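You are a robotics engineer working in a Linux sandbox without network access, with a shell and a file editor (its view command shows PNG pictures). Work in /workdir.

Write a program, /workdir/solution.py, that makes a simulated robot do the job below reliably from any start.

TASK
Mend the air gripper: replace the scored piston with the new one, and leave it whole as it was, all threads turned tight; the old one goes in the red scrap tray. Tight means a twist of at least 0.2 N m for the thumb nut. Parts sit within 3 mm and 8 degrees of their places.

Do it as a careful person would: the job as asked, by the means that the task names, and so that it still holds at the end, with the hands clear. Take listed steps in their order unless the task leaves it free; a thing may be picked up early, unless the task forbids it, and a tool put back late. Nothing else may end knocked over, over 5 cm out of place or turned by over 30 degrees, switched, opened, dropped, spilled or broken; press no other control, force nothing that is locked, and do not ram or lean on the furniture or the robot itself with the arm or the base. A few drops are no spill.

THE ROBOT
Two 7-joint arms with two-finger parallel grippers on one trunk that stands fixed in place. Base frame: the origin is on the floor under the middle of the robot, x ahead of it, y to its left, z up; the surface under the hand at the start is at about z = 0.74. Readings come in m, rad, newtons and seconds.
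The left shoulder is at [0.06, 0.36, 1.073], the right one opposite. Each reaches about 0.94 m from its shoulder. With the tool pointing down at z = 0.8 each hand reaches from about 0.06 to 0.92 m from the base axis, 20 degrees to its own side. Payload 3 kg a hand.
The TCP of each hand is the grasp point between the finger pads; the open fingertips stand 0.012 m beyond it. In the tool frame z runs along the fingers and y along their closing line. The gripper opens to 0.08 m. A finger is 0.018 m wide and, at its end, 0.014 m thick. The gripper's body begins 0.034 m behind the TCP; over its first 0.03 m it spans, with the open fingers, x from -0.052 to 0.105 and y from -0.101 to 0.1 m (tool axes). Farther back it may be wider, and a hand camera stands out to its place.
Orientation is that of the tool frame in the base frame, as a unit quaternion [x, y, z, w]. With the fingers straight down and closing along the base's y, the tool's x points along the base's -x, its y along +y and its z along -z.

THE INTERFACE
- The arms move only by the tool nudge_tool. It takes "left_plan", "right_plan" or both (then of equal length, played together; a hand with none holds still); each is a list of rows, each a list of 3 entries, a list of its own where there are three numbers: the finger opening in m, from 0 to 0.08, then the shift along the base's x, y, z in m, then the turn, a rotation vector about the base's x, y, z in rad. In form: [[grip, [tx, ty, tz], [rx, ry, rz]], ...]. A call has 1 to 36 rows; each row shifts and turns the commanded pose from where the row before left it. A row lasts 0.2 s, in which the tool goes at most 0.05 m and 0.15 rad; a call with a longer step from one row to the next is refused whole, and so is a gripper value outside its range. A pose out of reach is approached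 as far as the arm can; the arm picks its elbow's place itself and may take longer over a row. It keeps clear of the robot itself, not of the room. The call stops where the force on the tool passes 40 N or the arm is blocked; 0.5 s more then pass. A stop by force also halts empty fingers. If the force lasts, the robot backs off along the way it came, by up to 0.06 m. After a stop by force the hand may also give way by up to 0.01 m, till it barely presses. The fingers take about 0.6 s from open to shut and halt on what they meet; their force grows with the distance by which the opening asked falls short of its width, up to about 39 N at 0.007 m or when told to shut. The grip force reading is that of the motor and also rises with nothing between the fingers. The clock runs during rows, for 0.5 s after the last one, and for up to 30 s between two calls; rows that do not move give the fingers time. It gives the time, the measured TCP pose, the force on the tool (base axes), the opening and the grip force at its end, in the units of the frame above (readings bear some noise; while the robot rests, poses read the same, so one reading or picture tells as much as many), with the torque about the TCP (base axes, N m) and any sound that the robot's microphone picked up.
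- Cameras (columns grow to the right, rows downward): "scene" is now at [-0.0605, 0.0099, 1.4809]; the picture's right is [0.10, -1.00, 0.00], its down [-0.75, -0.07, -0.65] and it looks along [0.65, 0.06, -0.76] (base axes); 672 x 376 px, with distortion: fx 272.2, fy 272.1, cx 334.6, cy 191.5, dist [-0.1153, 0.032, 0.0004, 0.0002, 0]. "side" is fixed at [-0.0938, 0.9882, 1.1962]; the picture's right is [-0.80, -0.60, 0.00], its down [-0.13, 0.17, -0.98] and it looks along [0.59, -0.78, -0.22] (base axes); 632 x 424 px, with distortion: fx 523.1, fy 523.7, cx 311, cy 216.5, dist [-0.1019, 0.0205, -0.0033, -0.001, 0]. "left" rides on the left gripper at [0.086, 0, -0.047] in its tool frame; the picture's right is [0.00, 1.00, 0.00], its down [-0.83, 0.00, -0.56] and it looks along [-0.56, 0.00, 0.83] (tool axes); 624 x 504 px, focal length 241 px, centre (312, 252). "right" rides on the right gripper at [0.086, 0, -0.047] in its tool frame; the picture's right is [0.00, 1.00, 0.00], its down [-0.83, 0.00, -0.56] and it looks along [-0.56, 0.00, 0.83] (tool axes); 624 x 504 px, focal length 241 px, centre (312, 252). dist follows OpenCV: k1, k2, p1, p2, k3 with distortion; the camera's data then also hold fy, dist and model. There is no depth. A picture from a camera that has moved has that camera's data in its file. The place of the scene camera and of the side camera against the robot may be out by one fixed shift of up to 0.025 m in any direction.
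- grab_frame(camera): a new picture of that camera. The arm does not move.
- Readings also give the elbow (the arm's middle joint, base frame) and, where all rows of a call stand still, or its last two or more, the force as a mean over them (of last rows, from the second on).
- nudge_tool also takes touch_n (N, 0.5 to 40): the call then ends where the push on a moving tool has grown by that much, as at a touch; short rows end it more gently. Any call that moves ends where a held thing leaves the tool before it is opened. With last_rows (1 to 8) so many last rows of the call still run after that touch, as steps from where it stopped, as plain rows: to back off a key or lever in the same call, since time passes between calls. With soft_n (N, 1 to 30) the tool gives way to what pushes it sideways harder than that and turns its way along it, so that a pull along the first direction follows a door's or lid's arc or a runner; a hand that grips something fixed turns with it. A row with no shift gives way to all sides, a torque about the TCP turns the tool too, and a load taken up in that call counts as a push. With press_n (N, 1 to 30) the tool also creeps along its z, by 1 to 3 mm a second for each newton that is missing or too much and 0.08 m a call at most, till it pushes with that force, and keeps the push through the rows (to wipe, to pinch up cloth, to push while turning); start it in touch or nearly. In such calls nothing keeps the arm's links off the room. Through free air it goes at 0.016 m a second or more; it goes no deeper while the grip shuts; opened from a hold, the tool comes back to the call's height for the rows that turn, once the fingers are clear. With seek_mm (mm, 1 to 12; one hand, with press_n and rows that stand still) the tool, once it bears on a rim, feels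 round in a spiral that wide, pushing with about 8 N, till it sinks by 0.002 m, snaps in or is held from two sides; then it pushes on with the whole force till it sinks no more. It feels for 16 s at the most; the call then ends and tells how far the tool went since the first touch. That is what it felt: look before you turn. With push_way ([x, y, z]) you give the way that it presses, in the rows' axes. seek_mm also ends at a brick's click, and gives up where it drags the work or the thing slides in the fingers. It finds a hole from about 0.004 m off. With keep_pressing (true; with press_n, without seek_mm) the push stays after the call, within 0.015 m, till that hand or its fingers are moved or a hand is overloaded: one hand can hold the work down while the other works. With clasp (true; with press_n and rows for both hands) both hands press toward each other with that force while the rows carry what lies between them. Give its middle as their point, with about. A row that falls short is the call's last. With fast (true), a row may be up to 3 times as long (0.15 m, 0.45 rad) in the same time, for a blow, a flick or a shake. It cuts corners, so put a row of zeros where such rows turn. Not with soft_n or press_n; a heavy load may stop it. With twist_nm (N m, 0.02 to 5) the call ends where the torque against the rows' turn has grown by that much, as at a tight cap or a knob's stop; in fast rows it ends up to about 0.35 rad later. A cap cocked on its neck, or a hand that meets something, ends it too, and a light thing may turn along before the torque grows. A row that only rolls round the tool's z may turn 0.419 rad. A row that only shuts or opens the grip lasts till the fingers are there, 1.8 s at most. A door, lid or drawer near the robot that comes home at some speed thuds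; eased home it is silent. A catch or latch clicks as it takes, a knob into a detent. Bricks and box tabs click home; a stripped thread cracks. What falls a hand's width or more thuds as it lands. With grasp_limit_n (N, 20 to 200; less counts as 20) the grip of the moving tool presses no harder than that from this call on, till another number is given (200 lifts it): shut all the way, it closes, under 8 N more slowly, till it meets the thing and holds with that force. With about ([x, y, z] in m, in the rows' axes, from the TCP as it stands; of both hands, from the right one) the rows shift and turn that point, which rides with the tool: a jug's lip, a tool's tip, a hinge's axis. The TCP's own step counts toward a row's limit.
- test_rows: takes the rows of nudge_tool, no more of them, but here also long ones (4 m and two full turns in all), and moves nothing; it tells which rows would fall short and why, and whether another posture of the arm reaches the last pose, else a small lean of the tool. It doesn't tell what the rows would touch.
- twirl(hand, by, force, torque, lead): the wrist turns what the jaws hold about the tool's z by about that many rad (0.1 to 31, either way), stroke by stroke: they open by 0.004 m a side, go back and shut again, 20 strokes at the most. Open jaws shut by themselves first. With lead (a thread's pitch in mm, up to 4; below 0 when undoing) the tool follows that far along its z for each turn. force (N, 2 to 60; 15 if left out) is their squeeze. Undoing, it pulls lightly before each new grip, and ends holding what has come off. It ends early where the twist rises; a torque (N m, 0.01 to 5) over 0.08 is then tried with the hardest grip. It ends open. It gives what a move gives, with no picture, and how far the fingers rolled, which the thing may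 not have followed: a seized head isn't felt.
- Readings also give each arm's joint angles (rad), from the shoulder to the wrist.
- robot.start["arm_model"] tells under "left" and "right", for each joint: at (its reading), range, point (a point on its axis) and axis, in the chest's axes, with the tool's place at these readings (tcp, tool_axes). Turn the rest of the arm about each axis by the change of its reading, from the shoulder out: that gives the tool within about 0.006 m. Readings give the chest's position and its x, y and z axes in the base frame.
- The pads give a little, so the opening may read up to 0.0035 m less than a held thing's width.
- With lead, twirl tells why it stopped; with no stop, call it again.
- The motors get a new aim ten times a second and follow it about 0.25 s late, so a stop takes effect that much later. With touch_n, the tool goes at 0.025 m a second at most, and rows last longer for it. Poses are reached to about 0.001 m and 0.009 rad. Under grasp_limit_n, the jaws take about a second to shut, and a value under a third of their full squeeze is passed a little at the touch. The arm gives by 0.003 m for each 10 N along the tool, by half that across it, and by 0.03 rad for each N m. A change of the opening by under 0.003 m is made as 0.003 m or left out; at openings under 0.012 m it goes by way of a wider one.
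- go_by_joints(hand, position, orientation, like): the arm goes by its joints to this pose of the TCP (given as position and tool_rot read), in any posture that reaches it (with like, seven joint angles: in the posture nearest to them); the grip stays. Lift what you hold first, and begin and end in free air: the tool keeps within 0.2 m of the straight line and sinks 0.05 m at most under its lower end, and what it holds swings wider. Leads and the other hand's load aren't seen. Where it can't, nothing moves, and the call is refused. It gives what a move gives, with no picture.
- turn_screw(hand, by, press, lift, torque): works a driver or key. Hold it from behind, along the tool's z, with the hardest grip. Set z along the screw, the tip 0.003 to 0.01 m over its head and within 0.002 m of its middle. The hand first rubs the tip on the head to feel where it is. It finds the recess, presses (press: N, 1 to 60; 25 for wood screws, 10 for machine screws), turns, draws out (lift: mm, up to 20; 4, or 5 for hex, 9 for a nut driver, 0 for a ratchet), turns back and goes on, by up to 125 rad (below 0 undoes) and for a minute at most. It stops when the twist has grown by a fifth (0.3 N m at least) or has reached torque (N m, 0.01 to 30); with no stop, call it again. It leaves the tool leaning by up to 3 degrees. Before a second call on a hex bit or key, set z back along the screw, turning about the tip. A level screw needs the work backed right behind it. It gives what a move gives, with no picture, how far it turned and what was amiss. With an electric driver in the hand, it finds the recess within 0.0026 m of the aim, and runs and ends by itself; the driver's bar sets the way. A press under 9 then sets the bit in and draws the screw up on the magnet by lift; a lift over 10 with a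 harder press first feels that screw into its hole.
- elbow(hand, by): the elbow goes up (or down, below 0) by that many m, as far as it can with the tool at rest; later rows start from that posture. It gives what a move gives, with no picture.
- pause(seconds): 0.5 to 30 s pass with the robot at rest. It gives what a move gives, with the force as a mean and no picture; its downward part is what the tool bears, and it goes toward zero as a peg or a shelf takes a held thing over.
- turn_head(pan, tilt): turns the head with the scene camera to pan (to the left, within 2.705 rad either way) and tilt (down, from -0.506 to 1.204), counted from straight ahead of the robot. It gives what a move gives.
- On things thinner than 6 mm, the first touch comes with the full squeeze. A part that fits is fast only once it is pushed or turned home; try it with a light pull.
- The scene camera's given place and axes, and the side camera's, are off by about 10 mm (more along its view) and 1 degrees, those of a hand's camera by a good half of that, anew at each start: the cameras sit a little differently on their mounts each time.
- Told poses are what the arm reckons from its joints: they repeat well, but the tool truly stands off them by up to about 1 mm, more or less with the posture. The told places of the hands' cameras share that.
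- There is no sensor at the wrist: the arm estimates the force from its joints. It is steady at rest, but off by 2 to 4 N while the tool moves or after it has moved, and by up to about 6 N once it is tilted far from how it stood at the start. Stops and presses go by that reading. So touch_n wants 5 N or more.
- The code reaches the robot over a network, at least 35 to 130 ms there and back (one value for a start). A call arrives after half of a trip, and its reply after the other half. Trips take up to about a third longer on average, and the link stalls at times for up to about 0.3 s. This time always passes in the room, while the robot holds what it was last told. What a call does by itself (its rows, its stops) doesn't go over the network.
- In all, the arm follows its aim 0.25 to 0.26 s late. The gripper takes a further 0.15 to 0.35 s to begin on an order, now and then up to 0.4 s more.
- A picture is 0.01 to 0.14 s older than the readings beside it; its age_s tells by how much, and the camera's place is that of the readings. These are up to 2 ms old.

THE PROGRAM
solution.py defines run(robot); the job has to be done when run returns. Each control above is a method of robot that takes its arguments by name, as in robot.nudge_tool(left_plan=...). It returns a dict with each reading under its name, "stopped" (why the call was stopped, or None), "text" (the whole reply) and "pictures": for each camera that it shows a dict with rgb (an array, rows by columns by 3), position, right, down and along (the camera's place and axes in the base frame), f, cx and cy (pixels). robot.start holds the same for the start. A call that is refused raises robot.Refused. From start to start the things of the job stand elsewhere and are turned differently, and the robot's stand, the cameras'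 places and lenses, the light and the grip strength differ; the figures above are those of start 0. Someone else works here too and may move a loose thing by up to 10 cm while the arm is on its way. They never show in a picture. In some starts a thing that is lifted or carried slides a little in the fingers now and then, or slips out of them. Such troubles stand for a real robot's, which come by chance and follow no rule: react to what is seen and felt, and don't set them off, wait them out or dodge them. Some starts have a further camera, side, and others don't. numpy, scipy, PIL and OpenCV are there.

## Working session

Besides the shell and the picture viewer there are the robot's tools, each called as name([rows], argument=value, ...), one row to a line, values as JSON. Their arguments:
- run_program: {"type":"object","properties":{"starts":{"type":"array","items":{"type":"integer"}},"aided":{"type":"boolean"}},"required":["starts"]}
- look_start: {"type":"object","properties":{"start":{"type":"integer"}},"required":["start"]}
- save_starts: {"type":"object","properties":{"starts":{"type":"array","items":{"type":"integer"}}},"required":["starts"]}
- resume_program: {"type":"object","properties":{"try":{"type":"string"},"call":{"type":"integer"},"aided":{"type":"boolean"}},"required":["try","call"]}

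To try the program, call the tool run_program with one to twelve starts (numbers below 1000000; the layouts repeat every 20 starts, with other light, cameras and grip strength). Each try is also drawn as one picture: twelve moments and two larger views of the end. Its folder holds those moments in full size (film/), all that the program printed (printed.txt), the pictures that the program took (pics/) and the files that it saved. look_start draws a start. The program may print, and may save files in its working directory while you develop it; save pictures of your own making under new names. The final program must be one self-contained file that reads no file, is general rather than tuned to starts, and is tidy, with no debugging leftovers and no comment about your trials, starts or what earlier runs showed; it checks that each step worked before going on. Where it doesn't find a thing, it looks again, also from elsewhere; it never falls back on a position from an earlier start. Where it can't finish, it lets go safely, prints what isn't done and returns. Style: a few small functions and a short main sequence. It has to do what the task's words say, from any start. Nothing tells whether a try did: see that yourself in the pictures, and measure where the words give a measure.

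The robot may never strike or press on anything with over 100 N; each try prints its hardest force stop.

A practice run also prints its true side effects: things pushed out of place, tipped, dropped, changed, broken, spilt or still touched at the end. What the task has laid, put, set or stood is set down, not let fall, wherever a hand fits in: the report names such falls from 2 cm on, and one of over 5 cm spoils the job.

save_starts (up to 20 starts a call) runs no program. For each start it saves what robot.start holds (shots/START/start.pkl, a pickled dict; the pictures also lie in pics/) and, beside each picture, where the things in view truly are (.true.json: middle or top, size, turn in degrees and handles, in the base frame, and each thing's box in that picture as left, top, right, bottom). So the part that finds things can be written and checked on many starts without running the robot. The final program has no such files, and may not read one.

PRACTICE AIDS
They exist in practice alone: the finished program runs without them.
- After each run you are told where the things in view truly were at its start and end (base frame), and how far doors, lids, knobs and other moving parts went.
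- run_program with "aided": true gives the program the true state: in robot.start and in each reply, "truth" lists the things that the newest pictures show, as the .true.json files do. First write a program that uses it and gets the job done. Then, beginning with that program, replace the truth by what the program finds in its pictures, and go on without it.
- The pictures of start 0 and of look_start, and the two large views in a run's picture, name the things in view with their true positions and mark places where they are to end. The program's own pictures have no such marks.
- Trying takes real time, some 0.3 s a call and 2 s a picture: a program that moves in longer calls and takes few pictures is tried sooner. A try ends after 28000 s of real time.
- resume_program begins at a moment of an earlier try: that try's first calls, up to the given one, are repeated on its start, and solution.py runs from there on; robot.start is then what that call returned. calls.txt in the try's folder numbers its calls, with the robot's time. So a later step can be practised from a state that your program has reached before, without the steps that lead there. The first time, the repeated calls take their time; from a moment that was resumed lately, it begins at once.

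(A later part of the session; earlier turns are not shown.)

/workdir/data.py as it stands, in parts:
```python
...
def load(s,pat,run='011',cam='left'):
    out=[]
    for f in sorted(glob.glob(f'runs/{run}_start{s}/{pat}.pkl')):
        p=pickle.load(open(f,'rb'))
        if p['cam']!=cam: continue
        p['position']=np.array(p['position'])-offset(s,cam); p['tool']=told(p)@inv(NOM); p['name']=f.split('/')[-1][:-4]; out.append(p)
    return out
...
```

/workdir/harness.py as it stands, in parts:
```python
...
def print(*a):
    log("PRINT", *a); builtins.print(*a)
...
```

```bash
cd /workdir; cat src/f_bench.py src/g_handle.py src/h_main.py
```

```text
# ---------------------------------------------------------------- the bench and what stands on it

NOWHERE = pose((0, 0, -1))
CELL = 0.0025
GRID = np.dstack(np.meshgrid(np.arange(0.1, 1.1, CELL), np.arange(-0.7, 0.75, CELL)))
SURVEY = Hand(0.45, 0.15, 1.12, 0, 15), Hand(0.62, 0.22, 1.1, lean=20), Hand(0.5, -0.1, 1.1, lean=10)
FOUND, SURE = 0.42, 0.55  # how well a model has to match, as the best of many guesses and as the only one


def cells(points):
    return ((points[..., :2] - GRID[0, 0]) / CELL).round().clip(0, np.subtract(GRID.shape[1::-1], 1)).astype(np.int32)


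def widened(plan, margin):
    return cv2.dilate(plan, cv2.getStructuringElement(cv2.MORPH_ELLIPSE, (2 * round(margin / CELL) + 1,) * 2))


def depth(region):
    return cv2.distanceTransform(np.uint8(region), cv2.DIST_L2, 5) * CELL


def rise(terrain, points):
    """How far the points have to go up to clear the terrain."""
    column, row = cells(points).T
    return (terrain[row, column] - points[:, 2]).max()


def tilt(place):
    return np.arccos(place[2, 2].clip(-1, 1)) / DEG


class Part:
    """A thing whose pose is kept against its base, which is the room (None), another part or an arm.

    The seat is its place on the body, grip and width tell where the fingers take it (all in mm), turns is its
    symmetry about z, and falls are the turns in degrees by which it can come to lie.
    """

    def __init__(self, name, shape, seat=(0, 0, 0), grip=(0, 0, 0), width=0, turns=2, falls=(), heading=0):
        self.name, self.shape, self.turns, self.width = name, shape, turns, width * MM
        self.seat, self.grip = pose(np.multiply(seat, MM), (0, 0, heading * DEG)), np.multiply(grip, MM)
        self.rests = [pose(turn=np.multiply(fall, DEG)) for fall in ((0, 0, 0), *falls)]
        self.colours, self.height = shape.colours, shape.size.min() / 3  # what to search for, and how high up
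        self.base, self.offset = None, NOWHERE

    @property
    def pose(self):
        return self.base.pose @ self.offset if self.base else self.offset

    def set(self, place, base=None):
        self.base, self.offset = base, inv(base.pose) @ place if base else place

    def aligned(self, place, other):
        """The same place, turned as near to the other as the symmetry allows."""
        between, step = inv(place) @ other, 2 * np.pi / self.turns
        angle = np.arctan2(between[1, 0] - between[0, 1], between[0, 0] + between[1, 1])
        return place @ pose(turn=(0, 0, round(angle / step) * step))

    def apart(self, place, other):
        return np.linalg.norm(apply(self.aligned(place, other) - other, self.shape.bulk), axis=1).mean()

    def settled(self, place):
        """A nearly upright pose made upright, and stood on the table if it is that low."""
        if tilt(place) > 4:
            return place
        (x, y, z), heading = place[:3, 3], np.arctan2(place[1, 0], place[0, 0])
        return self.aligned(pose((x, y, z if z > TABLE + 0.002 else TABLE), (0, 0, heading)), pose())


class Bench:
    """Knows where the parts and the bare table are, moves the hands over them, and finds what is missing."""

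    def __init__(self, robot, parts):
        self.arms, self.parts = [Arm(robot, "left"), Arm(robot, "right")], parts
        self.bare = np.zeros(GRID.shape[:2], bool)

    def carried_by(self, base):
        return [part for part in self.parts if part.base is base]

    def things(self, *without):
        return [(part.shape, part.pose) for part in self.parts
                if part not in without and part.base not in without and part.pose[2, 3] > 0]

    def known(self):
        """The height map of the parts at rest."""
        heights = np.full(self.bare.shape, TABLE, np.float32)
        held = [part for arm in self.arms for part in self.carried_by(arm)]
        pieces = [apply(place, piece) for shape, place in self.things(*held) for piece in shape.pieces]
        for corners in sorted(pieces, key=lambda corners: corners[:, 2].max()):
            cv2.fillConvexPoly(heights, cv2.convexHull(cells(corners)), corners[:, 2].max())
        return heights

    def terrain(self):
        """The same with a heap wherever the bare table was never seen, and a ramp for the leaflet behind the work."""
        known, (x, y) = self.known(), GRID.transpose(2, 0, 1)
        self.bare |= known > TABLE + MM
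        unseen = depth(~self.bare)
        behind = (unseen > 0.07) & (x > 0.5) & (np.abs(y) < 0.35)
        front = (x[behind][::20] - 0.07 + 0.3 * np.abs(y[behind][::20] - y[:, :1])).min(1, keepdims=True, initial=1)
        return np.maximum(known, TABLE + np.minimum(1.55 * np.maximum(unseen - 0.005, x - front), 0.3))

    def bulk(self, arm, *gaps):
        """Points throughout the hand and its load, in the tool's frame."""
        own = [apply(place, shape.bulk) for gap in gaps for shape, place in fingers(pose((0, 0, 0.003)), gap)]
        load = [apply(part.offset, part.shape.bulk) for part in self.carried_by(arm)]
        return np.vstack([HOUSING.bulk + (0, 0, 0.003), *own, *load])

    def reaches(self, arm, hand):
        """Tell whether the arm gets to the pose. The other arm goes out of its way first."""
        if not arm.spans(hand):
            return False
        for other in self.arms:
            if other is not arm and not np.allclose(other.hand[:2], other.rest[:2]):
                self.travel(other, other.rest)
        return arm.reaches(hand)

    def travel(self, arm, goal):
        """Go up, over everything and down to the goal, or as near as is clear. A load is carried low and slowly."""
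        loaded = bool(self.carried_by(arm))
        margin, step = (0.01, 0.025) if loaded else (0.02, 0.04)
        terrain, bulk = widened(self.terrain(), 0.01) + margin, self.bulk(arm, arm.gap, goal.grip)
        path = [arm.hand] + arm.hand.steps_to(goal, step)
        floor = np.array([hand.z + rise(terrain, apply(hand.pose, bulk)) for hand in path])
        lowest = [TABLE if loaded else max(hand.z, TABLE + 0.12) for hand in path]
        floor[1:-1] = np.max([floor[:-2], floor[1:-1], floor[2:], lowest[1:-1]], axis=0)
        floor[0], floor[-1] = max(floor[0], arm.hand.z), max(floor[-1], goal.z)
        heights = np.minimum(np.maximum.accumulate(floor), np.maximum.accumulate(floor[::-1])[::-1])
        path = [hand.but(z=z) for hand, z in zip(path, heights)]
        if arm.move(path[0], step=0.008, touch_n=20) or arm.move(*path[1:]) if loaded else arm.move(*path):
            raise Trouble(f"the {arm.side} hand was stopped on its way, or has lost its load")

    def look(self, arm):
        view = arm.look()
        table = cv2.morphologyEx(smooth(view.mask("table"), 2), cv2.MORPH_OPEN, np.ones((9, 9)))
        self.bare |= sample(table, view.project(np.insert(GRID, 2, TABLE, axis=2))) > 0.6
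        return view

    def look_from(self, hand):
        for arm in self.arms:
            if self.reaches(arm, hand):
                self.travel(arm, hand)
                return [self.look(arm)]
        return []

    def survey(self, shift=(0, 0)):
        return [view for hand in SURVEY for view in self.look_from(hand.but(x=hand.x + shift[0], y=hand.y + shift[1]))]

    def standing_out(self, part, views):
        """A plan of how much each place stands out in the part's colours, as a patch of about its size."""
        others, radius = self.things(part), part.shape.size.mean() / 3
        alike = [thing for thing in others if set(part.colours) & set(thing[0].colours)]
        surface, hits, sights = np.dstack([GRID, self.known() + part.height]), 0, 0.2
        for view in views:
            pixels, hit = view.project(surface), view.mask(*part.colours) * (1 - view.covered(alike + view.things))
            strange = sample(np.maximum(view.mask("table"), view.covered(others)), pixels) < 0.5
            small = depth(depth(strange) < 3 * radius) > 4.5 * radius if radius < 0.03 else 1
            hits += small * sample(hit, pixels)
            sights += small * sample(np.maximum(hit, 1 - view.covered(others + view.things)), pixels)
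        in_reach = (np.linalg.norm(np.abs(GRID) - SHOULDER, axis=2) < REACH) & (GRID[..., 0] > 0.2)
        return (smooth(hits / sights, radius / CELL) - smooth(hits / sights, 3 * radius / CELL)) * in_reach

    def peak(self, plan):
        return np.dstack([GRID, self.known()]).reshape(-1, 3)[plan.argmax()]

    def fit_at_rest(self, views, part, guess, spread=(4, 4, 1, 0.3, 0.3, 5), blurs=FINE):
        items = [(part.shape, guess)] + [(rider.shape, guess @ rider.offset) for rider in self.carried_by(part)]
        return fit(views, items, self.things(part), pose(apply(guess, part.shape.middle)), spread, blurs)

    def fit_anyhow(self, views, part, spot, guesses):
        """Fit the part near the spot in each way that it can stand, lie or lean."""
        x, y, z = self.peak(self.standing_out(part, views) + 9 * (np.linalg.norm(GRID - spot[:2], axis=2) < 0.05))
        for rest, heading in box(part.rests, range(0, 360, 30)):
            if heading * part.turns < 360 or 45 < tilt(rest) < 135:
                turned = pose(turn=(0, 0, heading * DEG)) @ rest
                middle, lowest = apply(turned, part.shape.middle), apply(turned, part.shape.bulk)[:, 2].min()
                guesses += (pose((x - middle[0], y - middle[1], z - lowest)) @ turned,)
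        off = max(12, part.shape.size.max() / MM / 7)
        rough = best_first(self.fit_at_rest(views, part, guess, (off, off, 2, 4, 4, 10), (8, 5, 5, 3))
                           for guess in guesses)
        best = best_first(self.fit_at_rest(views, part, found.place, (4, 4, 2, 4, 4, 4), blurs)
                          for found in rough[:5] for blurs in (FINE, FINE[2:]))[0]
        return best._replace(place=self.fit_at_rest(views, part, part.settled(best.place), blurs=FINE[2:]).place)

    def examine(self, part, spot, *expected):
        """Look at a spot from two sides, and tell whether the part is there."""
        above = Hand(*spot).but(up=0.07 + part.shape.size.max() / 3)
        sides = (view for yaw in (0, WORK_YAW, -45, -135, 45) for view in self.look_from(above.but(yaw=yaw)))
        views = list(itertools.islice(sides, 2))
        found = self.fit_at_rest(views, part, *expected) if expected else Fit(NOWHERE)
        if views and (found.match < SURE or part.apart(found.place, *expected) > 0.004):
            found = self.fit_anyhow(views, part, spot, expected)
        part.set(part.settled(found.place) if found.match > FOUND else NOWHERE)
        return found.match > FOUND

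    def find(self, part, views=None):
        """Search the whole bench, from other places each time."""
        for shift in ((0, 0), (-0.08, 0.1), (0.05, -0.1)):
            plan, views = self.standing_out(part, views or self.survey(shift)), None
            for _ in range(3):
                spot = self.peak(plan) + (0, 0, part.height)
                if self.examine(part, spot):
                    return
                plan[np.linalg.norm(GRID - spot[:2], axis=2) < 0.05] = -1
        raise Trouble(f"the {part.name} cannot be found")

    def locate(self, part):
        """See where the part is now: where it was left, or else anywhere."""
        if part.pose is NOWHERE or not self.examine(part, apply(part.pose, part.shape.middle), part.pose):
            self.find(part)


# ---------------------------------------------------------------- handling

OPEN = 0.02                # by how much the fingers open wider than a part
SWING, LEAD = 48, 1.25 * MM * 96 / 360    # a stroke on a nut runs from -SWING to SWING, and moves it by LEAD
LOOSE = pose((0, 0, 0.008))               # a nut on the tip of its stud, from its seat


class Fitter(Bench):
    """Takes parts and puts them where they belong."""

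    def __init__(self, robot, kit):
        super().__init__(robot, kit.parts)
        self.body, self.nuts = kit.body, kit.nuts
        self.studs, self.tight = {nut: [] for nut in kit.nuts}, set()

    def hand_for(self, part, place, held):
        """The pose of the hand that has the part at the place, given how it sits in the fingers."""
        usual = self.body.pose @ Hand(0, 0, 0).pose @ held
        hand = Hand.at(part.aligned(place, usual) @ inv(held), part.width + OPEN)
        return Hand(*(hand[:3] + (place - hand.pose @ held)[:3, 3]), *hand[3:])

    def grasps(self, part, goal):
        """The grasps that have room, each with a cost that is least where the part can go straight to its goal."""
        place, opening = part.pose, min(part.width + OPEN, 0.08)
        lying, point = 25 < tilt(place) < 155, apply(place, part.grip)
        first = np.arctan2(*place[1::-1, 2 if lying else 1]) / DEG
        highest = max(point[2], apply(place, part.shape.middle)[2]) + 0.008
        terrain, bulk = self.terrain(), self.bulk(self.arms[0], opening)
        for turn, lean in box(range(0, 360, 180 if lying or part.turns < 3 else 15), (0, 12, -12, 25, -25, 38, 50)):
            hand = Hand(*point, wrapped(first + turn), lean, opening)
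            hand = hand.but(up=max(0, rise(terrain, apply(hand.pose, bulk))))
            if hand.z < highest:
                end = self.hand_for(part, goal, inv(hand.pose) @ place)
                twist = abs(end.yaw - WORK_YAW) + abs(hand.yaw - WORK_YAW) / 2
                yield abs(end.lean) + twist / 10 + (hand.z - point[2]) / MM, hand

    def close_on(self, arm, part):
        hand = arm.hand
        arm.move(hand.but(grip=0))
        if not arm.holds():
            raise Trouble(f"the fingers closed without the {part.name}")
        # The fingers centre the part between them, but along them it stays where it was.
        missed = (inv(arm.pose) @ hand.pose)[:3, 3] * (1, 0, 1)
        part.base, part.offset = arm, pose(missed) @ inv(hand.pose) @ part.pose

    def pick(self, part, goal):
        arms = sorted(self.arms, key=lambda arm: not arm.spans(Hand(*goal[:3, 3])))
        choices = ((arm, hand) for _, hand in sorted(self.grasps(part, goal)) for arm in arms)
        arm, hand = next((choice for choice in choices if self.reaches(*choice)), (None, None))
        if not arm:
            raise Trouble(f"there is no room to grasp the {part.name}")
        self.travel(arm, hand)
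        arm.move(hand, step=0.01, touch_n=10)
        if arm.pose[2, 3] > hand.z + 0.003:
            raise Trouble(f"the hand met something on its way to the {part.name}")
        if part in self.nuts and self.on_stud(part):
            self.unscrew(arm, part)
        else:
            self.close_on(arm, part)
        return arm

    def has_slid(self, arm, part):
        """Look at the part in the fingers. If it has slid or swung there, allow for that."""
        def tried(swing, spread):
            guess = arm.pose @ pose(turn=(0, swing * DEG, 0)) @ part.offset
            return fit([view], [(part.shape, guess)], self.things(part), arm.pose, spread)

        view = self.look(arm)
        if not arm.holds():
            raise Trouble(f"the {part.name} has slipped out")
        still = tried(0, (0.4, 0.3, 0.4, 0, 0.5, 0))
        best = best_first([still] + [tried(swing, (3, 0.3, 4, 0, 5, 0)) for swing in range(-40, 41, 10)],
                          lambda found: 0.6 * view.filled(part.shape, found.place) + 0.07 * (found is still))[0]
        slid = part.apart(best.place, part.pose) > 0.002 and best is not still
        if slid:
            part.set(best.place, arm)
        return slid

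    def carry(self, arm, part, aim):
        """Carry the part to over the hand's pose that aim() gives, aiming anew after a slide. Gives that pose."""
        for _ in range(3):
            hand = aim()
            if not hand:
                break
            self.travel(arm, hand.but(grip=0))
            if not self.has_slid(arm, part):
                return hand
        return None

    def lower(self, arm, part, hand, within):
        """Go down gently till it touches, and tell whether that was within so much of the hand's height."""
        arm.move(hand.but(up=-within, grip=0), step=0.0016, touch_n=6)
        if not arm.holds():
            raise Trouble(f"the {part.name} has slipped out")
        return arm.pose[2, 3] < hand.z + within

    def insert(self, arm, part, hand):
        """Lower the part into its seat, feeling for the way where it catches. Tell whether it is down."""
        for _ in range(2):
            if self.lower(arm, part, hand, 0.003):
                return True
            arm.seek()
            hand = hand.but(x=arm.hand.x, y=arm.hand.y)
        return self.lower(arm, part, hand, 0.006)

    def release(self, arm, part):
        part.set(part.settled(part.pose))
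        arm.move(arm.hand.but(grip=min(arm.gap + OPEN, 0.08)))

    def put(self, arm, part, base, goal):
        """Put the part in its place, if it sits in the fingers so that it can. Tell whether it is in."""
        def aim():
            hand = self.hand_for(part, goal @ LOOSE if part in self.nuts else goal, part.offset)
            return abs(hand.lean) < (9 if base is self.body else 20) and self.reaches(arm, hand) and hand

        hand = (base is not self.body or arm is self.arms[0]) and self.carry(arm, part, aim)
        if hand and base is not self.body:
            return self.lower(arm, part, hand, 0.01)
        return hand and self.insert(arm, part, hand) and (part not in self.nuts or self.screw_on(arm, part))

    def free_spot(self, arm, part, goal):
        """The pose of the hand that stands the part on the bare table near its goal, as upright as it can."""
        upright, bulk = self.hand_for(part, goal, part.offset), self.bulk(arm, min(arm.gap + OPEN, 0.08))
        for lean in np.linspace(np.clip(upright.lean, -40, 50), 0, 20):
            hand = Hand(0, 0, 0, np.clip(upright.yaw, -135 if arm.sign > 0 else -90, 0), lean, 0)
            points = apply(hand.pose, bulk)
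            if points[:, 2].argmin() >= len(bulk) - len(part.shape.bulk):
                break
        height, terrain = TABLE - points[:, 2].min(), widened(self.terrain(), 0.02 if lean == upright.lean else 0.05)
        spots = GRID[::4, ::4].reshape(-1, 2)
        spots = spots[spots[:, 0] < self.body.pose[0, 3]]
        for x, y in spots[np.argsort(np.linalg.norm(spots + (hand.pose @ part.offset - goal)[:2, 3], axis=1))]:
            hand = hand.but(x=x, y=y, z=height)
            if rise(terrain, points + hand[:3]) < MM and self.reaches(arm, hand):
                return hand
        raise Trouble(f"there is no room to put the {part.name} down")

    def set_down(self, arm, part, goal):
        hand = self.carry(arm, part, lambda: self.free_spot(arm, part, goal))
        if not hand or not self.lower(arm, part, hand, 0.01):
            raise Trouble(f"the {part.name} could not be set down as planned")

    def let_go(self):
        """Set down whatever is still held, and take the open hands up."""
        for arm in self.arms:
            for part in self.carried_by(arm):
                if arm.holds():
                    arm.move(arm.hand.but(up=-0.15), step=0.002, touch_n=6)
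                self.release(arm, part)
            if arm.hand.grip == 0:
                arm.move(arm.hand.but(grip=0.04))

    def arrived(self, part, base):
        if base is None:
            return tilt(part.pose) < 8 and part.pose[2, 3] < TABLE + 0.005
        if base is self.body:
            loose = part in self.nuts and part not in self.tight
            return part.apart(part.pose, base.pose @ part.seat) < 0.0025 and not loose
        return (np.abs(apply(inv(base.pose) @ part.pose, part.shape.middle)) < base.shape.size / (2, 2, 0.9)).all()

    def bring(self, part, base=None):
        """Get a part into its seat on the body, into the tray or, with no base, onto the table."""
        for _ in range(8):
            try:
                goal = self.body.pose @ part.seat
                if base not in (None, self.body):
                    self.locate(base)
                    goal = base.pose @ pose((0, 0, 0.004))
                self.locate(part)
                if self.arrived(part, base):
                    return
                arm = self.pick(part, goal)
                if not (base and self.put(arm, part, base, goal)):
                    self.set_down(arm, part, goal)
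                self.release(arm, part)
            except Trouble as trouble:
                print(f"Trying again: {trouble}.")
                self.let_go()
        raise Trouble(f"the {part.name} is not in its place")

    # ------------------------------------------------------------ the thumb nuts

    def on_stud(self, nut):
        x, y, z = (inv(self.body.pose @ nut.seat) @ nut.pose)[:3, 3]
        return np.hypot(x, y) < 0.005 and z > -0.005

    def regrip(self, arm, nut, way):
        """Take the nut at the start of a stroke. The way is 1 to undo it and -1 to do it up."""
        yaw = Hand.at(self.body.pose @ Hand(0, 0, 0).pose, 0).yaw - way * SWING
        start = Hand(*apply(nut.pose, nut.grip), yaw, grip=nut.width + 0.01)
        nut.set(nut.pose)
        opened = arm.hand.but(grip=start.grip)
        arm.move(opened, start.but(yaw=opened.yaw), start, start.but(grip=0), turn=24)
        if not arm.holds():
            raise Trouble(f"the fingers closed without the {nut.name}")
        nut.set(pose((*arm.pose[:2, 3], nut.pose[2, 3])), arm)

    def comes_off(self, arm):
        height = arm.hand.z
        arm.move(arm.hand.but(up=0.005))
        return arm.pose[2, 3] > height + 0.0033

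    def unscrew(self, arm, nut):
        """Turn the nut till a light pull takes it off. The fingers centre on it, which shows where its stud is."""
        self.tight.discard(nut)
        loose = (self.body.pose @ nut.seat @ LOOSE)[2, 3]
        for _ in range(45):
            self.regrip(arm, nut, 1)
            height, gripped = nut.pose[2, 3], arm.pose[:2, 3]
            arm.move(arm.hand.but(yaw=arm.hand.yaw + 2 * SWING), turn=24)
            self.studs[nut] += [gripped, arm.pose[:2, 3]]
            if self.comes_off(arm):
                return
            nut.set(pose((*np.mean(self.studs[nut][-8:], axis=0), min(height + LEAD, loose))))
        raise Trouble(f"the {nut.name} does not come off")

    def screw_on(self, arm, nut):
        """Start the nut on its thread and turn it tight. Tell whether the thread has caught."""
        pressed, seat = arm.hand.but(up=-MM, lean=0), self.body.pose @ nut.seat
        arm.move(pressed)
        arm.move(pressed.but(yaw=pressed.yaw + SWING), pressed.but(yaw=pressed.yaw - SWING), turn=24)
        if self.comes_off(arm):
            return False
        for count in range(45):
            nut.set(seat @ pose((0, 0, max(LOOSE[2, 3] - LEAD * (count + 1), 0))))
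            self.regrip(arm, nut, -1)
            stiff = arm.move(arm.hand.but(yaw=arm.hand.yaw - 2 * SWING, up=-LEAD), turn=24, twist_nm=0.4)
            if stiff and self.tighten(arm, nut):
                self.tight.add(nut)
                nut.set(seat)
                return True
        raise Trouble(f"the {nut.name} does not get tight")

    def tighten(self, arm, nut):
        """Turn on in small steps, and tell whether the nut stands up to a lasting twist."""
        self.regrip(arm, nut, -1)
        twists = []
        for _ in range(8):
            arm.move(arm.hand.but(yaw=arm.hand.yaw - 3))
            twists.append(arm.twist)
        return np.mean(twists[4:]) > 0.3

    def true_up(self):
        """Correct the body's pose by where the fingers have felt its studs."""
        felt = [np.median(self.studs[nut], axis=0) for nut in self.nuts]
        x, y = felt[0] - felt[1]
        self.body.set(pose((*np.mean(felt, axis=0), TABLE), (0, 0, np.arctan2(-x, y))))


# ---------------------------------------------------------------- the job

class Kit:
    """The parts of the job, as they stand at first."""

    def __init__(self):
        self.body, self.tray = Part("air gripper", BODY), Part("scrap tray", TRAY)
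        self.body.colours, self.body.height = GUIDE.colours, 0.07
        self.old, self.new = (Part(name, Shape(colours, *PISTON), (0, 0, 24), (0, 0, 45), 13.2, 360,
                                   [(107, 0, 0), (85, 0, 0), (65, 0, 0)])
                              for name, colours in (("scored piston", "tan black"), ("new piston", "steel green")))
        self.guide = Part("guide plate", GUIDE, (0, 0, 56), (0, 0, 15.5), 54)
        self.wedge = Part("wedge", WEDGE, (0, 0, 71.2), (0, 0, 18.3), 24, 2, [(0, 90, 0), (119, 0, 0), (180, 0, 0)])
        self.jaws = [Part("jaw", Shape("black tan", *JAW), (0, y, 68), (0, -6, 52), 23.8, 1,
                          [(0, 90, 0), (0, -90, 0), (92, 0, 0), (-113, 0, 0)], heading)
                     for y, heading in ((30.5, 0), (-30.5, 180))]
        self.cover = Part("cover plate", COVER, (0, 0, 90), (0, 66, 13.3), 53.6)
        self.nuts = [Part("thumb nut", NUT, (0, y, 98), (0, 0, 19.5), 24.5, 360, [(90, 0, 0), (180, 0, 0)])
                     for y in (70, -70)]
        self.parts = [self.body, self.tray, self.new, self.old, self.guide, self.wedge, *self.jaws, self.cover,
                      *self.nuts]
        for part in self.parts[3:]:
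            part.base, part.offset = self.body, part.seat


def take_apart(fitter, kit):
    for nut in kit.nuts:
        fitter.bring(nut)
    fitter.true_up()
    for part in (kit.cover, *kit.jaws):
        fitter.bring(part)
    kit.wedge.base, kit.wedge.offset = kit.guide, pose((0, 0, 0.0125))  # the guide plate lifts the wedge off the rod
    fitter.bring(kit.guide)


def build_up(fitter, kit):
    for part in (kit.new, kit.guide):
        fitter.bring(part, kit.body)
    kit.wedge.base, kit.wedge.offset = kit.body, kit.wedge.seat
    for part in (kit.wedge, *kit.jaws[::-1], kit.cover, *kit.nuts[::-1]):
        fitter.bring(part, kit.body)


def run(robot):
    kit = Kit()
    fitter = Fitter(robot, kit)
    try:
        views = fitter.survey()
        for part in (kit.body, kit.tray, kit.new):
            fitter.find(part, views)
        take_apart(fitter, kit)
        fitter.bring(kit.old, kit.tray)
        build_up(fitter, kit)
    except Trouble as trouble:
        print(f"The air gripper is not mended: {trouble}.")
        fitter.let_go()
    for arm in fitter.arms:
        fitter.travel(arm, arm.rest)
```

```bash
cd /workdir; cat harness.py; cat build.py; cat sub.py; cat mock2.py; cat rp.py
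```

```text
# ================= development harness
import builtins, pickle, time, traceback, functools
def log(*a):
    with open("log.txt", "a") as f: builtins.print(*a, file=f)
def print(*a):
    log("PRINT", *a); builtins.print(*a)
fv = lambda v, n=1: '[' + ' '.join(f'{x:.{n}f}' for x in v) + ']'
DEV = dict(truth=[], n=0, calls=0, time=0, fitter=None, depth=0)
TN = {'thumb nut': ('thumb nut', .021), 'cover plate': ('cover plate', .008), 'guide plate': ('guide plate', .034), 'jaw': ('gripper jaw', .078),
      'new piston': ('new piston', .06), 'scored piston': ('scored piston', .06), 'wedge': ('brass wedge', .017), 'scrap tray': ('red scrap tray', .035), 'air gripper': ('cover plate', .188)}
def err(part, place=None):
    place = part.pose if place is None else place
    name, h = TN[part.name]; c = apply(place, (0, 0, h / 2))
    L = [t for t in DEV['truth'] if t['name'] == name]
    s = f"{part.name} at {fv(c*1000,0)} h{np.degrees(np.arctan2(place[1,0],place[0,0])):.0f} t{tilt(place):.0f}"
    if not L: return s
    t = min(L, key=lambda t: np.linalg.norm(t['centre'] - c))
    return s + f" ERR {fv((c - t['centre'])*1000)} true y{t['yaw']} t{t['tilt']}"
class Spy:
    def __init__(s, robot): s.r = robot; s.start = robot.start; s.Refused = robot.Refused
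    def __getattr__(s, k):
        def call(**kw):
            if k == 'nudge_tool' and 'inject' in DEV: DEV['inject'](s.r, kw)
            rep = getattr(s.r, k)(**kw); DEV['calls'] += 1
            if rep.get('truth'): DEV['truth'] = rep['truth']
            DEV['time'] = rep.get('time', DEV['time']); DEV['last'] = rep
            if k == 'test_rows' and 'every row' not in rep['text']: log('   test_rows:', rep['text'][:200].replace('\n', ' '))
            return rep
        return call
def wrap(cls, name, after=None, before=None):
    f = getattr(cls, name)
    @functools.wraps(f)
    def g(*a, **k):
        try: before and before(*a, **k)
        except Exception as e: log('HOOK', name, repr(e))
        r = f(*a, **k)
        try: after and after(r, *a, **k)
        except Exception as e: log('HOOK', name, repr(e))
        return r
    setattr(cls, name, g)
def moved(r, arm, *hands, **k):
    l = DEV['last']; h = hands[-1]
    heard = [x for x in l['text'].split('\n') if x.startswith('heard')]
    log(f"    . c{DEV['calls']} t={DEV['time']} {arm.side[0]} p={fv(arm.pose[:3,3]*1000)} e={fv((arm.pose[:3,3]-h[:3])*1000)} y{h.yaw:.0f} l{h.lean:.0f} F={fv(l[arm.side+'_contact_force'],0)} Mz={arm.twist:.2f} gap={arm.gap*1000:.1f} {heard or ''}", ('STOP ' + str(l['stopped'])[:70]) if r else '')
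def looked(v, arm):
    DEV['n'] += 1; f = DEV['fitter']
    pickle.dump(dict(rgb=v.rgb, f=v.focal, cx=v.centre[0], cy=v.centre[1], camera=v.camera, tool=arm.pose, gap=arm.gap, truth=DEV['truth'], poses=[p.pose for p in f.parts], call=DEV['calls']), open(f"{DEV['n']:03d}.pkl", 'wb'))
    log(f"   pic {DEV['n']} c{DEV['calls']}")
wrap(Arm, 'move', moved); wrap(Arm, 'look', looked)
wrap(Fitter, '__init__', lambda r, s, *a: DEV.update(fitter=s))
wrap(Bench, 'fit_at_rest', lambda r, s, views, part, guess, *a, **k: a or log(f"  fit {r[0]:.2f} moved {part.apart(r[1], guess)*1000:.1f} {err(part, r[1])}"))
wrap(Bench, 'examine', lambda r, s, part, *a: log(f"  examined -> {r} {err(part)}"), lambda s, part, spot, *a: log(f"  examine {part.name} {fv(spot*1000,0)}"))
wrap(Bench, 'find', None, lambda s, part, *a: log(f" find {part.name}"))
wrap(Bench, 'fit_anyhow', lambda r, s, views, part, *a: log(f"  anyhow {r[0]:.2f} {err(part, r[1])}"))
wrap(Fitter, 'bring', None, lambda s, part, base=None: log(f"BRING {part.name} -> {base and base.name} t={DEV['time']} c{DEV['calls']} wall={time.time()-DEV['t0']:.0f}"))
wrap(Fitter, 'has_slid', lambda r, s, arm, part: log(f"  hold {'SLID' if r else 'ok'} {DEV['fits'][-1]:.2f} vs {max(DEV['fits'][-10:-1]):.2f} by {part.apart(part.pose, arm.pose @ DEV['off'])*1000:.1f} {err(part)}"), lambda s, arm, part: DEV.update(off=part.offset))
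wrap(Arm, 'seek', lambda r, arm: log(f"  SEEK to {fv(arm.pose[:3,3]*1000)} {str(DEV['last']['stopped'])[:110]}"))
DEV['fits'] = []
_fit = fit
def fit(*a, **k):
    r = _fit(*a, **k); DEV['fits'].append(r[1] + (0.6 * a[0][0].filled(a[1][0][0], r[0] @ a[1][0][1]) if a[4][3] == 0 else 0)); return r
wrap(Fitter, 'lower', lambda r, s, arm, part, hand, w: log(f"  lowered {'ok' if r else 'BLOCKED'} short {(arm.pose[2,3]-hand.z)*1000:.1f}"))
wrap(Fitter, 'tighten', lambda r, *a: log(f"  tighten {r}"))
wrap(Fitter, 'true_up', lambda r, s: log(f"TRUE_UP {fv(s.body.pose[:3,3]*1000)} {turn_of(s.body.pose)[2]/DEG:.2f} n={[len(v)//2 for v in s.studs.values()]}"), lambda s: log(f"before {fv(s.body.pose[:3,3]*1000)} {turn_of(s.body.pose)[2]/DEG:.2f}"))
_run = run
def run(robot):
    DEV['t0'] = time.time()
    try: _run(Spy(robot))
    except Exception as e: log(traceback.format_exc()); print("CRASH", repr(e))
    log('END', DEV['time'], 'calls', DEV['calls'], 'wall', round(time.time() - DEV['t0']), 'cpu', round(time.process_time()))
import sys,glob
src=''.join(open(f).read() for f in sorted(glob.glob('/workdir/src/*.py')))
open('/workdir/prog.py','w').write(src)
open('/workdir/solution.py','w').write(src+''.join(open('/workdir/'+f).read() for f in sys.argv[1:]))
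print(len(src.split('\n')),'lines; longest',max(map(len,src.split('\n'))))
def sub(p,a,b):
    p='/workdir/src/'+p if '/' not in p else p
    s=open(p).read(); assert s.count(a)==1,(p,s.count(a),a); open(p,'w').write(s.replace(a,b))
def between(p,a,z,b):
    p='/workdir/src/'+p if '/' not in p else p
    s=open(p).read(); i=s.index(a); j=s.index(z,i); open(p,'w').write(s[:i]+b+s[j:])
import os,pickle,sys,numpy as np
sys.path.insert(0,'/workdir'); os.makedirs('/tmp/mk',exist_ok=True); os.chdir('/tmp/mk'); os.system('rm -f /tmp/mk/*')
import solution as S
from scipy.spatial.transform import Rotation as Ro
class Robot:
    Refused=RuntimeError
    def __init__(s):
        s.start=pickle.load(open('/workdir/shots/15/start.pkl','rb')); s.r=dict(s.start); s.r['stopped']=None; s.r['text']=''; s.n=0; s.tw=0
    def nudge_tool(s,**k):
        s.r=dict(s.r); s.r['stopped']=None
        for side in ('left','right'):
            rows=k.get(side+'_plan',[]); assert len(rows)<=36
            for g,t,w in rows:
                assert 0<=g<=0.08 and np.linalg.norm(t)<=0.05 and (np.linalg.norm(w)<=0.15 or np.linalg.norm(w)<=0.4191 and np.hypot(*w[:2])<0.02),(g,t,w)
                s.r[side+'_position']=np.add(s.r[side+'_position'],t); s.r[side+'_tool_rot']=(Ro.from_rotvec(w)*Ro.from_quat(s.r[side+'_tool_rot'])).as_quat()
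                s.r[side+'_finger_gap']=g or 0.02; s.r[side+'_gripper_force']=0 if g else 40; s.r[side+'_moment']=[0,0,0.4]
        if k.get('touch_n')==6 and len(k.get('left_plan') or k.get('right_plan'))<35: s.r['stopped']='touch'; s.r['left_position']=s.r['left_position']+[0,0,0.003]
        if 'twist_nm' in k: s.r['stopped']='twist'
        s.r['time']+=1; return s.r
    def pause(s,**k): return s.r
    def grab_frame(s,camera): return dict(s.r,pictures=s.start['pictures'])
    def test_rows(s,**k): return dict(text='every row is in reach')
S._fit=lambda *a,**k:(np.eye(4),0.9)
P={'air gripper':(0.57,0.05,0.74),'scrap tray':(0.56,-0.29,0.74),'new piston':(0.42,0.057,0.74)}
oa=S.Bench.fit_anyhow
def anyhow(s,views,part,spot,g):
    oa(s,views,part,spot,g); return 0.9,S.pose(P[part.name])
S.Bench.fit_anyhow=anyhow
def look(s,arm): s.bare=(S.GRID[...,0]<0.75)&(S.GRID[...,0]>0.15); return arm.look()
S.Bench.look=look
S.View.filled=lambda *a:0.9
S.Fitter.comes_off=lambda s,arm: not getattr(s,'up',0)
ob=S.build_up
def bu(f,k): f.up=1; ob(f,k)
S.build_up=bu
S.run(Robot())
from prog import *
import pickle,glob,sys,time
np.set_printoptions(precision=2,suppress=True,linewidth=200)
class R:
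    def __init__(s,n): s.start=pickle.load(open(f'/workdir/shots/{n%20}/start.pkl','rb'))
def pic(run,n): return pickle.load(open(f'/workdir/runs/{run}/{n:03d}.pkl','rb'))
def count(run): return len(glob.glob(f'/workdir/runs/{run}/[0-9]*.pkl'))
def view(p): return View(p,p['camera'],[(PALM,p['tool']),*fingers(p['tool'],p['gap'])])
def mend(r): return Fitter(r,Kit())
def setp(f,p,old=False):
    P=list(p['poses'])
    if old: P[2],P[3]=P[3],P[2]
    for q,T in zip(f.parts,P): q.set(T)
def replay(f,run,upto):
    for n in range(1,upto+1):
        p=pic(run,n); v=view(p); f.arms[0].look=lambda:v; f.look(f.arms[0]); setp(f,p,run[:3]=='014'); f.terrain()
def overlay(v,items,s=1):
    im=cv2.resize((255*(v.rgb[:,:,::-1]/255.)**0.7).astype(np.uint8),None,fx=s,fy=s,interpolation=cv2.INTER_CUBIC)
    for sh,T in items:
        p,n,rim,_=v.outline(sh,T,items)
        for q,r in zip(v.project(p),rim): cv2.circle(im,tuple(np.round(((q+0.5)*s-0.5)*16).astype(int)),12,(0,0,255) if r else (255,0,255),-1,cv2.LINE_AA,4)
    return im[::-1,::-1].copy()
def tile(ims,c,f='/workdir/v/a.png'):
    H=max(i.shape[0] for i in ims);W=max(i.shape[1] for i in ims)
    ims=[np.pad(i,((0,H-i.shape[0]),(0,W-i.shape[1]),(0,0))) for i in ims]; ims+=[ims[0]*0]*(-len(ims)%c)
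    cv2.imwrite(f,np.vstack([np.hstack(ims[k:k+c]) for k in range(0,len(ims),c)]))
TN = {'thumb nut': ('thumb nut', .021), 'cover plate': ('cover plate', .008), 'guide plate': ('guide plate', .034), 'jaw': ('gripper jaw', .078),
      'new piston': ('new piston', .06), 'scored piston': ('scored piston', .06), 'wedge': ('brass wedge', .017), 'scrap tray': ('red scrap tray', .035), 'air gripper': ('cover plate', .188)}
def err(p,part,place):
    name,h=TN[part.name]; c=apply(place,(0,0,h/2)); L=[t for t in p['truth'] if t['name']==name]
    if not L: return np.full(3,np.nan),np.nan
    t=min(L,key=lambda t:np.linalg.norm(t['centre']-c)); return (c-t['centre'])*1000,t['tilt']
```

View /workdir/start0/pics/000_scene.png

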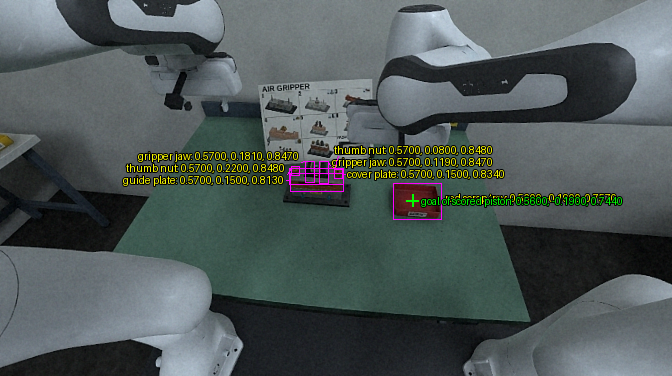

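```bash
cd /workdir; cat exp_nut.py; ls runs | tail -40; ls
```

```text
# ===== experiment
def run(robot):
    arm, other = Arm(robot, "left"), Arm(robot, "right")
    other.move(other.rest)
    nuts = sorted([t for t in robot.start['truth'] if t['name'] == 'thumb nut'], key=lambda t: t['centre'][1])
    def yaw(c):
        g = robot.grab_frame(camera='left')
        L = [t for t in g['truth'] if t['name'] == 'thumb nut']
        t = min(L, key=lambda t: np.linalg.norm(np.array(t['centre'])[:2] - c[:2]))
        return t['yaw']
    c = np.array(nuts[1]['centre'])
    if abs(c[0] - 0.57) < 0.01 and abs(c[1] - 0.22) < 0.01:
        arm.move(Hand(0.45, 0.2, 0.9))
        for y_, lean in ((0, 0), (-90, 0), (-180, 0), (60, 0), (-90, 40), (-90, -25)):
            out = []
            for ang in (-70, -45, -20, 0, 20):
                for r in np.arange(0.38, 0.2, -0.01):
                    h = Hand(0, 0, 0.76, y_, lean); w = apply(h.pose, (0, 0, -0.2))
                    h = h.but(x=0.06 + r * np.cos(ang * DEG) - w[0], y=0.36 + r * np.sin(ang * DEG) - w[1])
                    rows = [Hand(*np.add(arm.hand, h) / 2), h] + [h.but(z=z) for z in (0.8, 0.85, 0.9, 1.0)]
                    t = robot.test_rows(**arm.plan(rows))['text']
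                    if 'every row' not in t: break
                out.append(f"{ang}: {r:.2f} {t.split('(')[1][:22] if '(' in t else ''}")
            print(y_, lean, ' | '.join(out))
    h = Hand(c[0], c[1], 0.8575, grip=0.035)
    arm.move(h.but(z=1.0)); arm.move(h.but(yaw=-138, up=0.03)); arm.move(h.but(yaw=-138), step=0.01)
    def regrip(y, z):
        o = arm.hand.but(grip=0.0345); s = Hand(c[0], c[1], z, y, grip=0.0345)
        arm.move(o, s.but(yaw=o.yaw), s, s.but(grip=0), turn=24)
    n = 7; z = 0.8575
    for k in range(n):
        regrip(-138, z); sq = arm.squeeze; arm.move(arm.hand.but(yaw=-42 - (k == 0) * (int(c[1] * 1000 + sq * 100) % 80)), turn=24); z += LEAD
    out = []; stops = 0
    for k in range(14):
        z = max(z - LEAD, 0.8575); regrip(-42, z); t0 = robot.pause(seconds=0.5)['time']
        r = robot.twirl(hand='left', by=1.6, torque=0.3, lead=1.25)
        arm.read(r); arm.hand, arm.aim = Hand.at(arm.pose, arm.gap), arm.pose
        hit = 'torque asked' in (r['stopped'] or '')
        out.append(f"{r['fingers rolled']:.2f}/{r['strokes']}/{arm.hand.yaw:.0f}/{r['time']-t0:.0f}s" + (f" T{yaw(c):.0f}" if hit else f" {r['stopped'][:40]}" if r['stopped'] else ''))
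        stops = stops + 1 if hit else 0
        if stops == 2: break
    print('squeeze', sq, ' '.join(out), 'END', yaw(c))
    arm.move(arm.hand.but(grip=0.035)); arm.move(arm.hand.but(z=0.95))
014_start6
015_start15
016_start20
016_start21
016_start22
016_start23
016_start24
016_start25
016_start26
016_start27
016_start28
016_start29
016_start30
016_start31
017_start20
017_start21
017_start22
017_start23
017_start24
017_start25
017_start26
017_start27
017_start28
017_start29
017_start30
017_start31
018_start21
018_start22
018_start27
018_start31
019_start23
019_start32
019_start33
019_start34
019_start35
019_start36
019_start37
019_start38
019_start40
019_start41
__pycache__
aided1.py
build.py
cal0.py
cal1.py
cal2.py
col.py
data.py
dims.json
dims.py
e1.py
exp_nut.py
exp_seek.py
fing.py
fing2.py
ft.py
harness.py
lab.py
lib0.py
lib1.py
lib2.py
mock.py
mock2.py
models.py
mont.py
mounts.pkl
mounts2.pkl
o1.txt
o2.txt
pics
prog.py
pv.py
rp.py
runs
shots
solution.py
src
src_014
src_017
start0
sub.py
t1.py
t10.py
t11.py
t12.py
t13.py
t14.py
t15.py
t16.py
t17.py
t2.py
t20.py
t21.py
t22.py
t23.py
t24.py
t25.py
t3.py
t4.py
t5.py
t6.py
t7.py
t8.py
t9.py
tune.py
v
vis.py
```

```bash
cd /workdir; ls runs/017_start28 | head -20; ls runs/017_start28 | tail -12; cat runs/017_start28/printed.txt; timeout 100 python3 - <<'E'
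import json,glob,numpy as np
for n in range(20):
    T={}
    for f in glob.glob(f'shots/{n}/pics/*.true.json'):
        d=json.load(open(f)); d=d if isinstance(d,list) else d.get('things',d)
        for t in d: T[t['name']]=t.get('centre')
    p=T.get('new piston'); c=T.get('cover plate')
    print(n, c and np.round(c[:2],3), p and (np.round(p[:2],3), round(float(np.hypot(p[0]-.06,p[1]-.36)),3)))
E
```

```text
001.pkl
002.pkl
003.pkl
004.pkl
005.pkl
006.pkl
007.pkl
008.pkl
009.pkl
010.pkl
011.pkl
012.pkl
013.pkl
014.pkl
015.pkl
016.pkl
017.pkl
018.pkl
019.pkl
020.pkl
041.pkl
042.pkl
043.pkl
044.pkl
045.pkl
calls.txt
film
film.png
log.txt
pics
printed.txt
solution.py
Trying again: the left hand was stopped on its way, or has lost its load.
Trying again: there is no room to grasp the jaw.
Trying again: there is no room to grasp the jaw.
Trying again: there is no room to grasp the jaw.
Trying again: there is no room to grasp the jaw.
Trying again: there is no room to grasp the jaw.
Trying again: there is no room to grasp the jaw.
Trying again: there is no room to grasp the jaw.
The air gripper is not mended: the jaw is not in its place.
0 [0.57 0.15] (array([0.652, 0.164]), 0.624)
1 [0.62 0.1 ] (array([0.608, 0.26 ]), 0.557)
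2 [0.67 0.15] (array([0.527, 0.127]), 0.522)
3 [0.57 0.15] (array([0.436, 0.134]), 0.439)
4 [0.67 0.15] (array([0.571, 0.425]), 0.515)
5 [0.62 0.  ] (array([0.617, 0.152]), 0.595)
6 [ 0.62 -0.05] (array([0.439, 0.031]), 0.502)
7 [0.62 0.05] (array([0.475, 0.202]), 0.444)
8 [0.57 0.  ] (array([0.31 , 0.248]), 0.274)
9 [0.57 0.05] (array([0.408, 0.084]), 0.444)
10 [0.57 0.1 ] (array([0.572, 0.385]), 0.513)
11 [0.57 0.05] (array([0.512, 0.195]), 0.481)
12 [0.62 0.1 ] (array([0.625, 0.257]), 0.574)
13 [0.62 0.1 ] (array([0.544, 0.221]), 0.504)
14 [0.57 0.15] (array([0.667, 0.109]), 0.657)
15 [0.57 0.05] (array([0.422, 0.058]), 0.471)
16 [0.62 0.1 ] (array([0.563, 0.367]), 0.503)
17 [ 0.57 -0.05] (array([0.387, 0.052]), 0.449)
18 [0.62 0.  ] (array([0.58 , 0.241]), 0.533)
19 [0.57 0.05] (array([0.633, 0.198]), 0.595)
```

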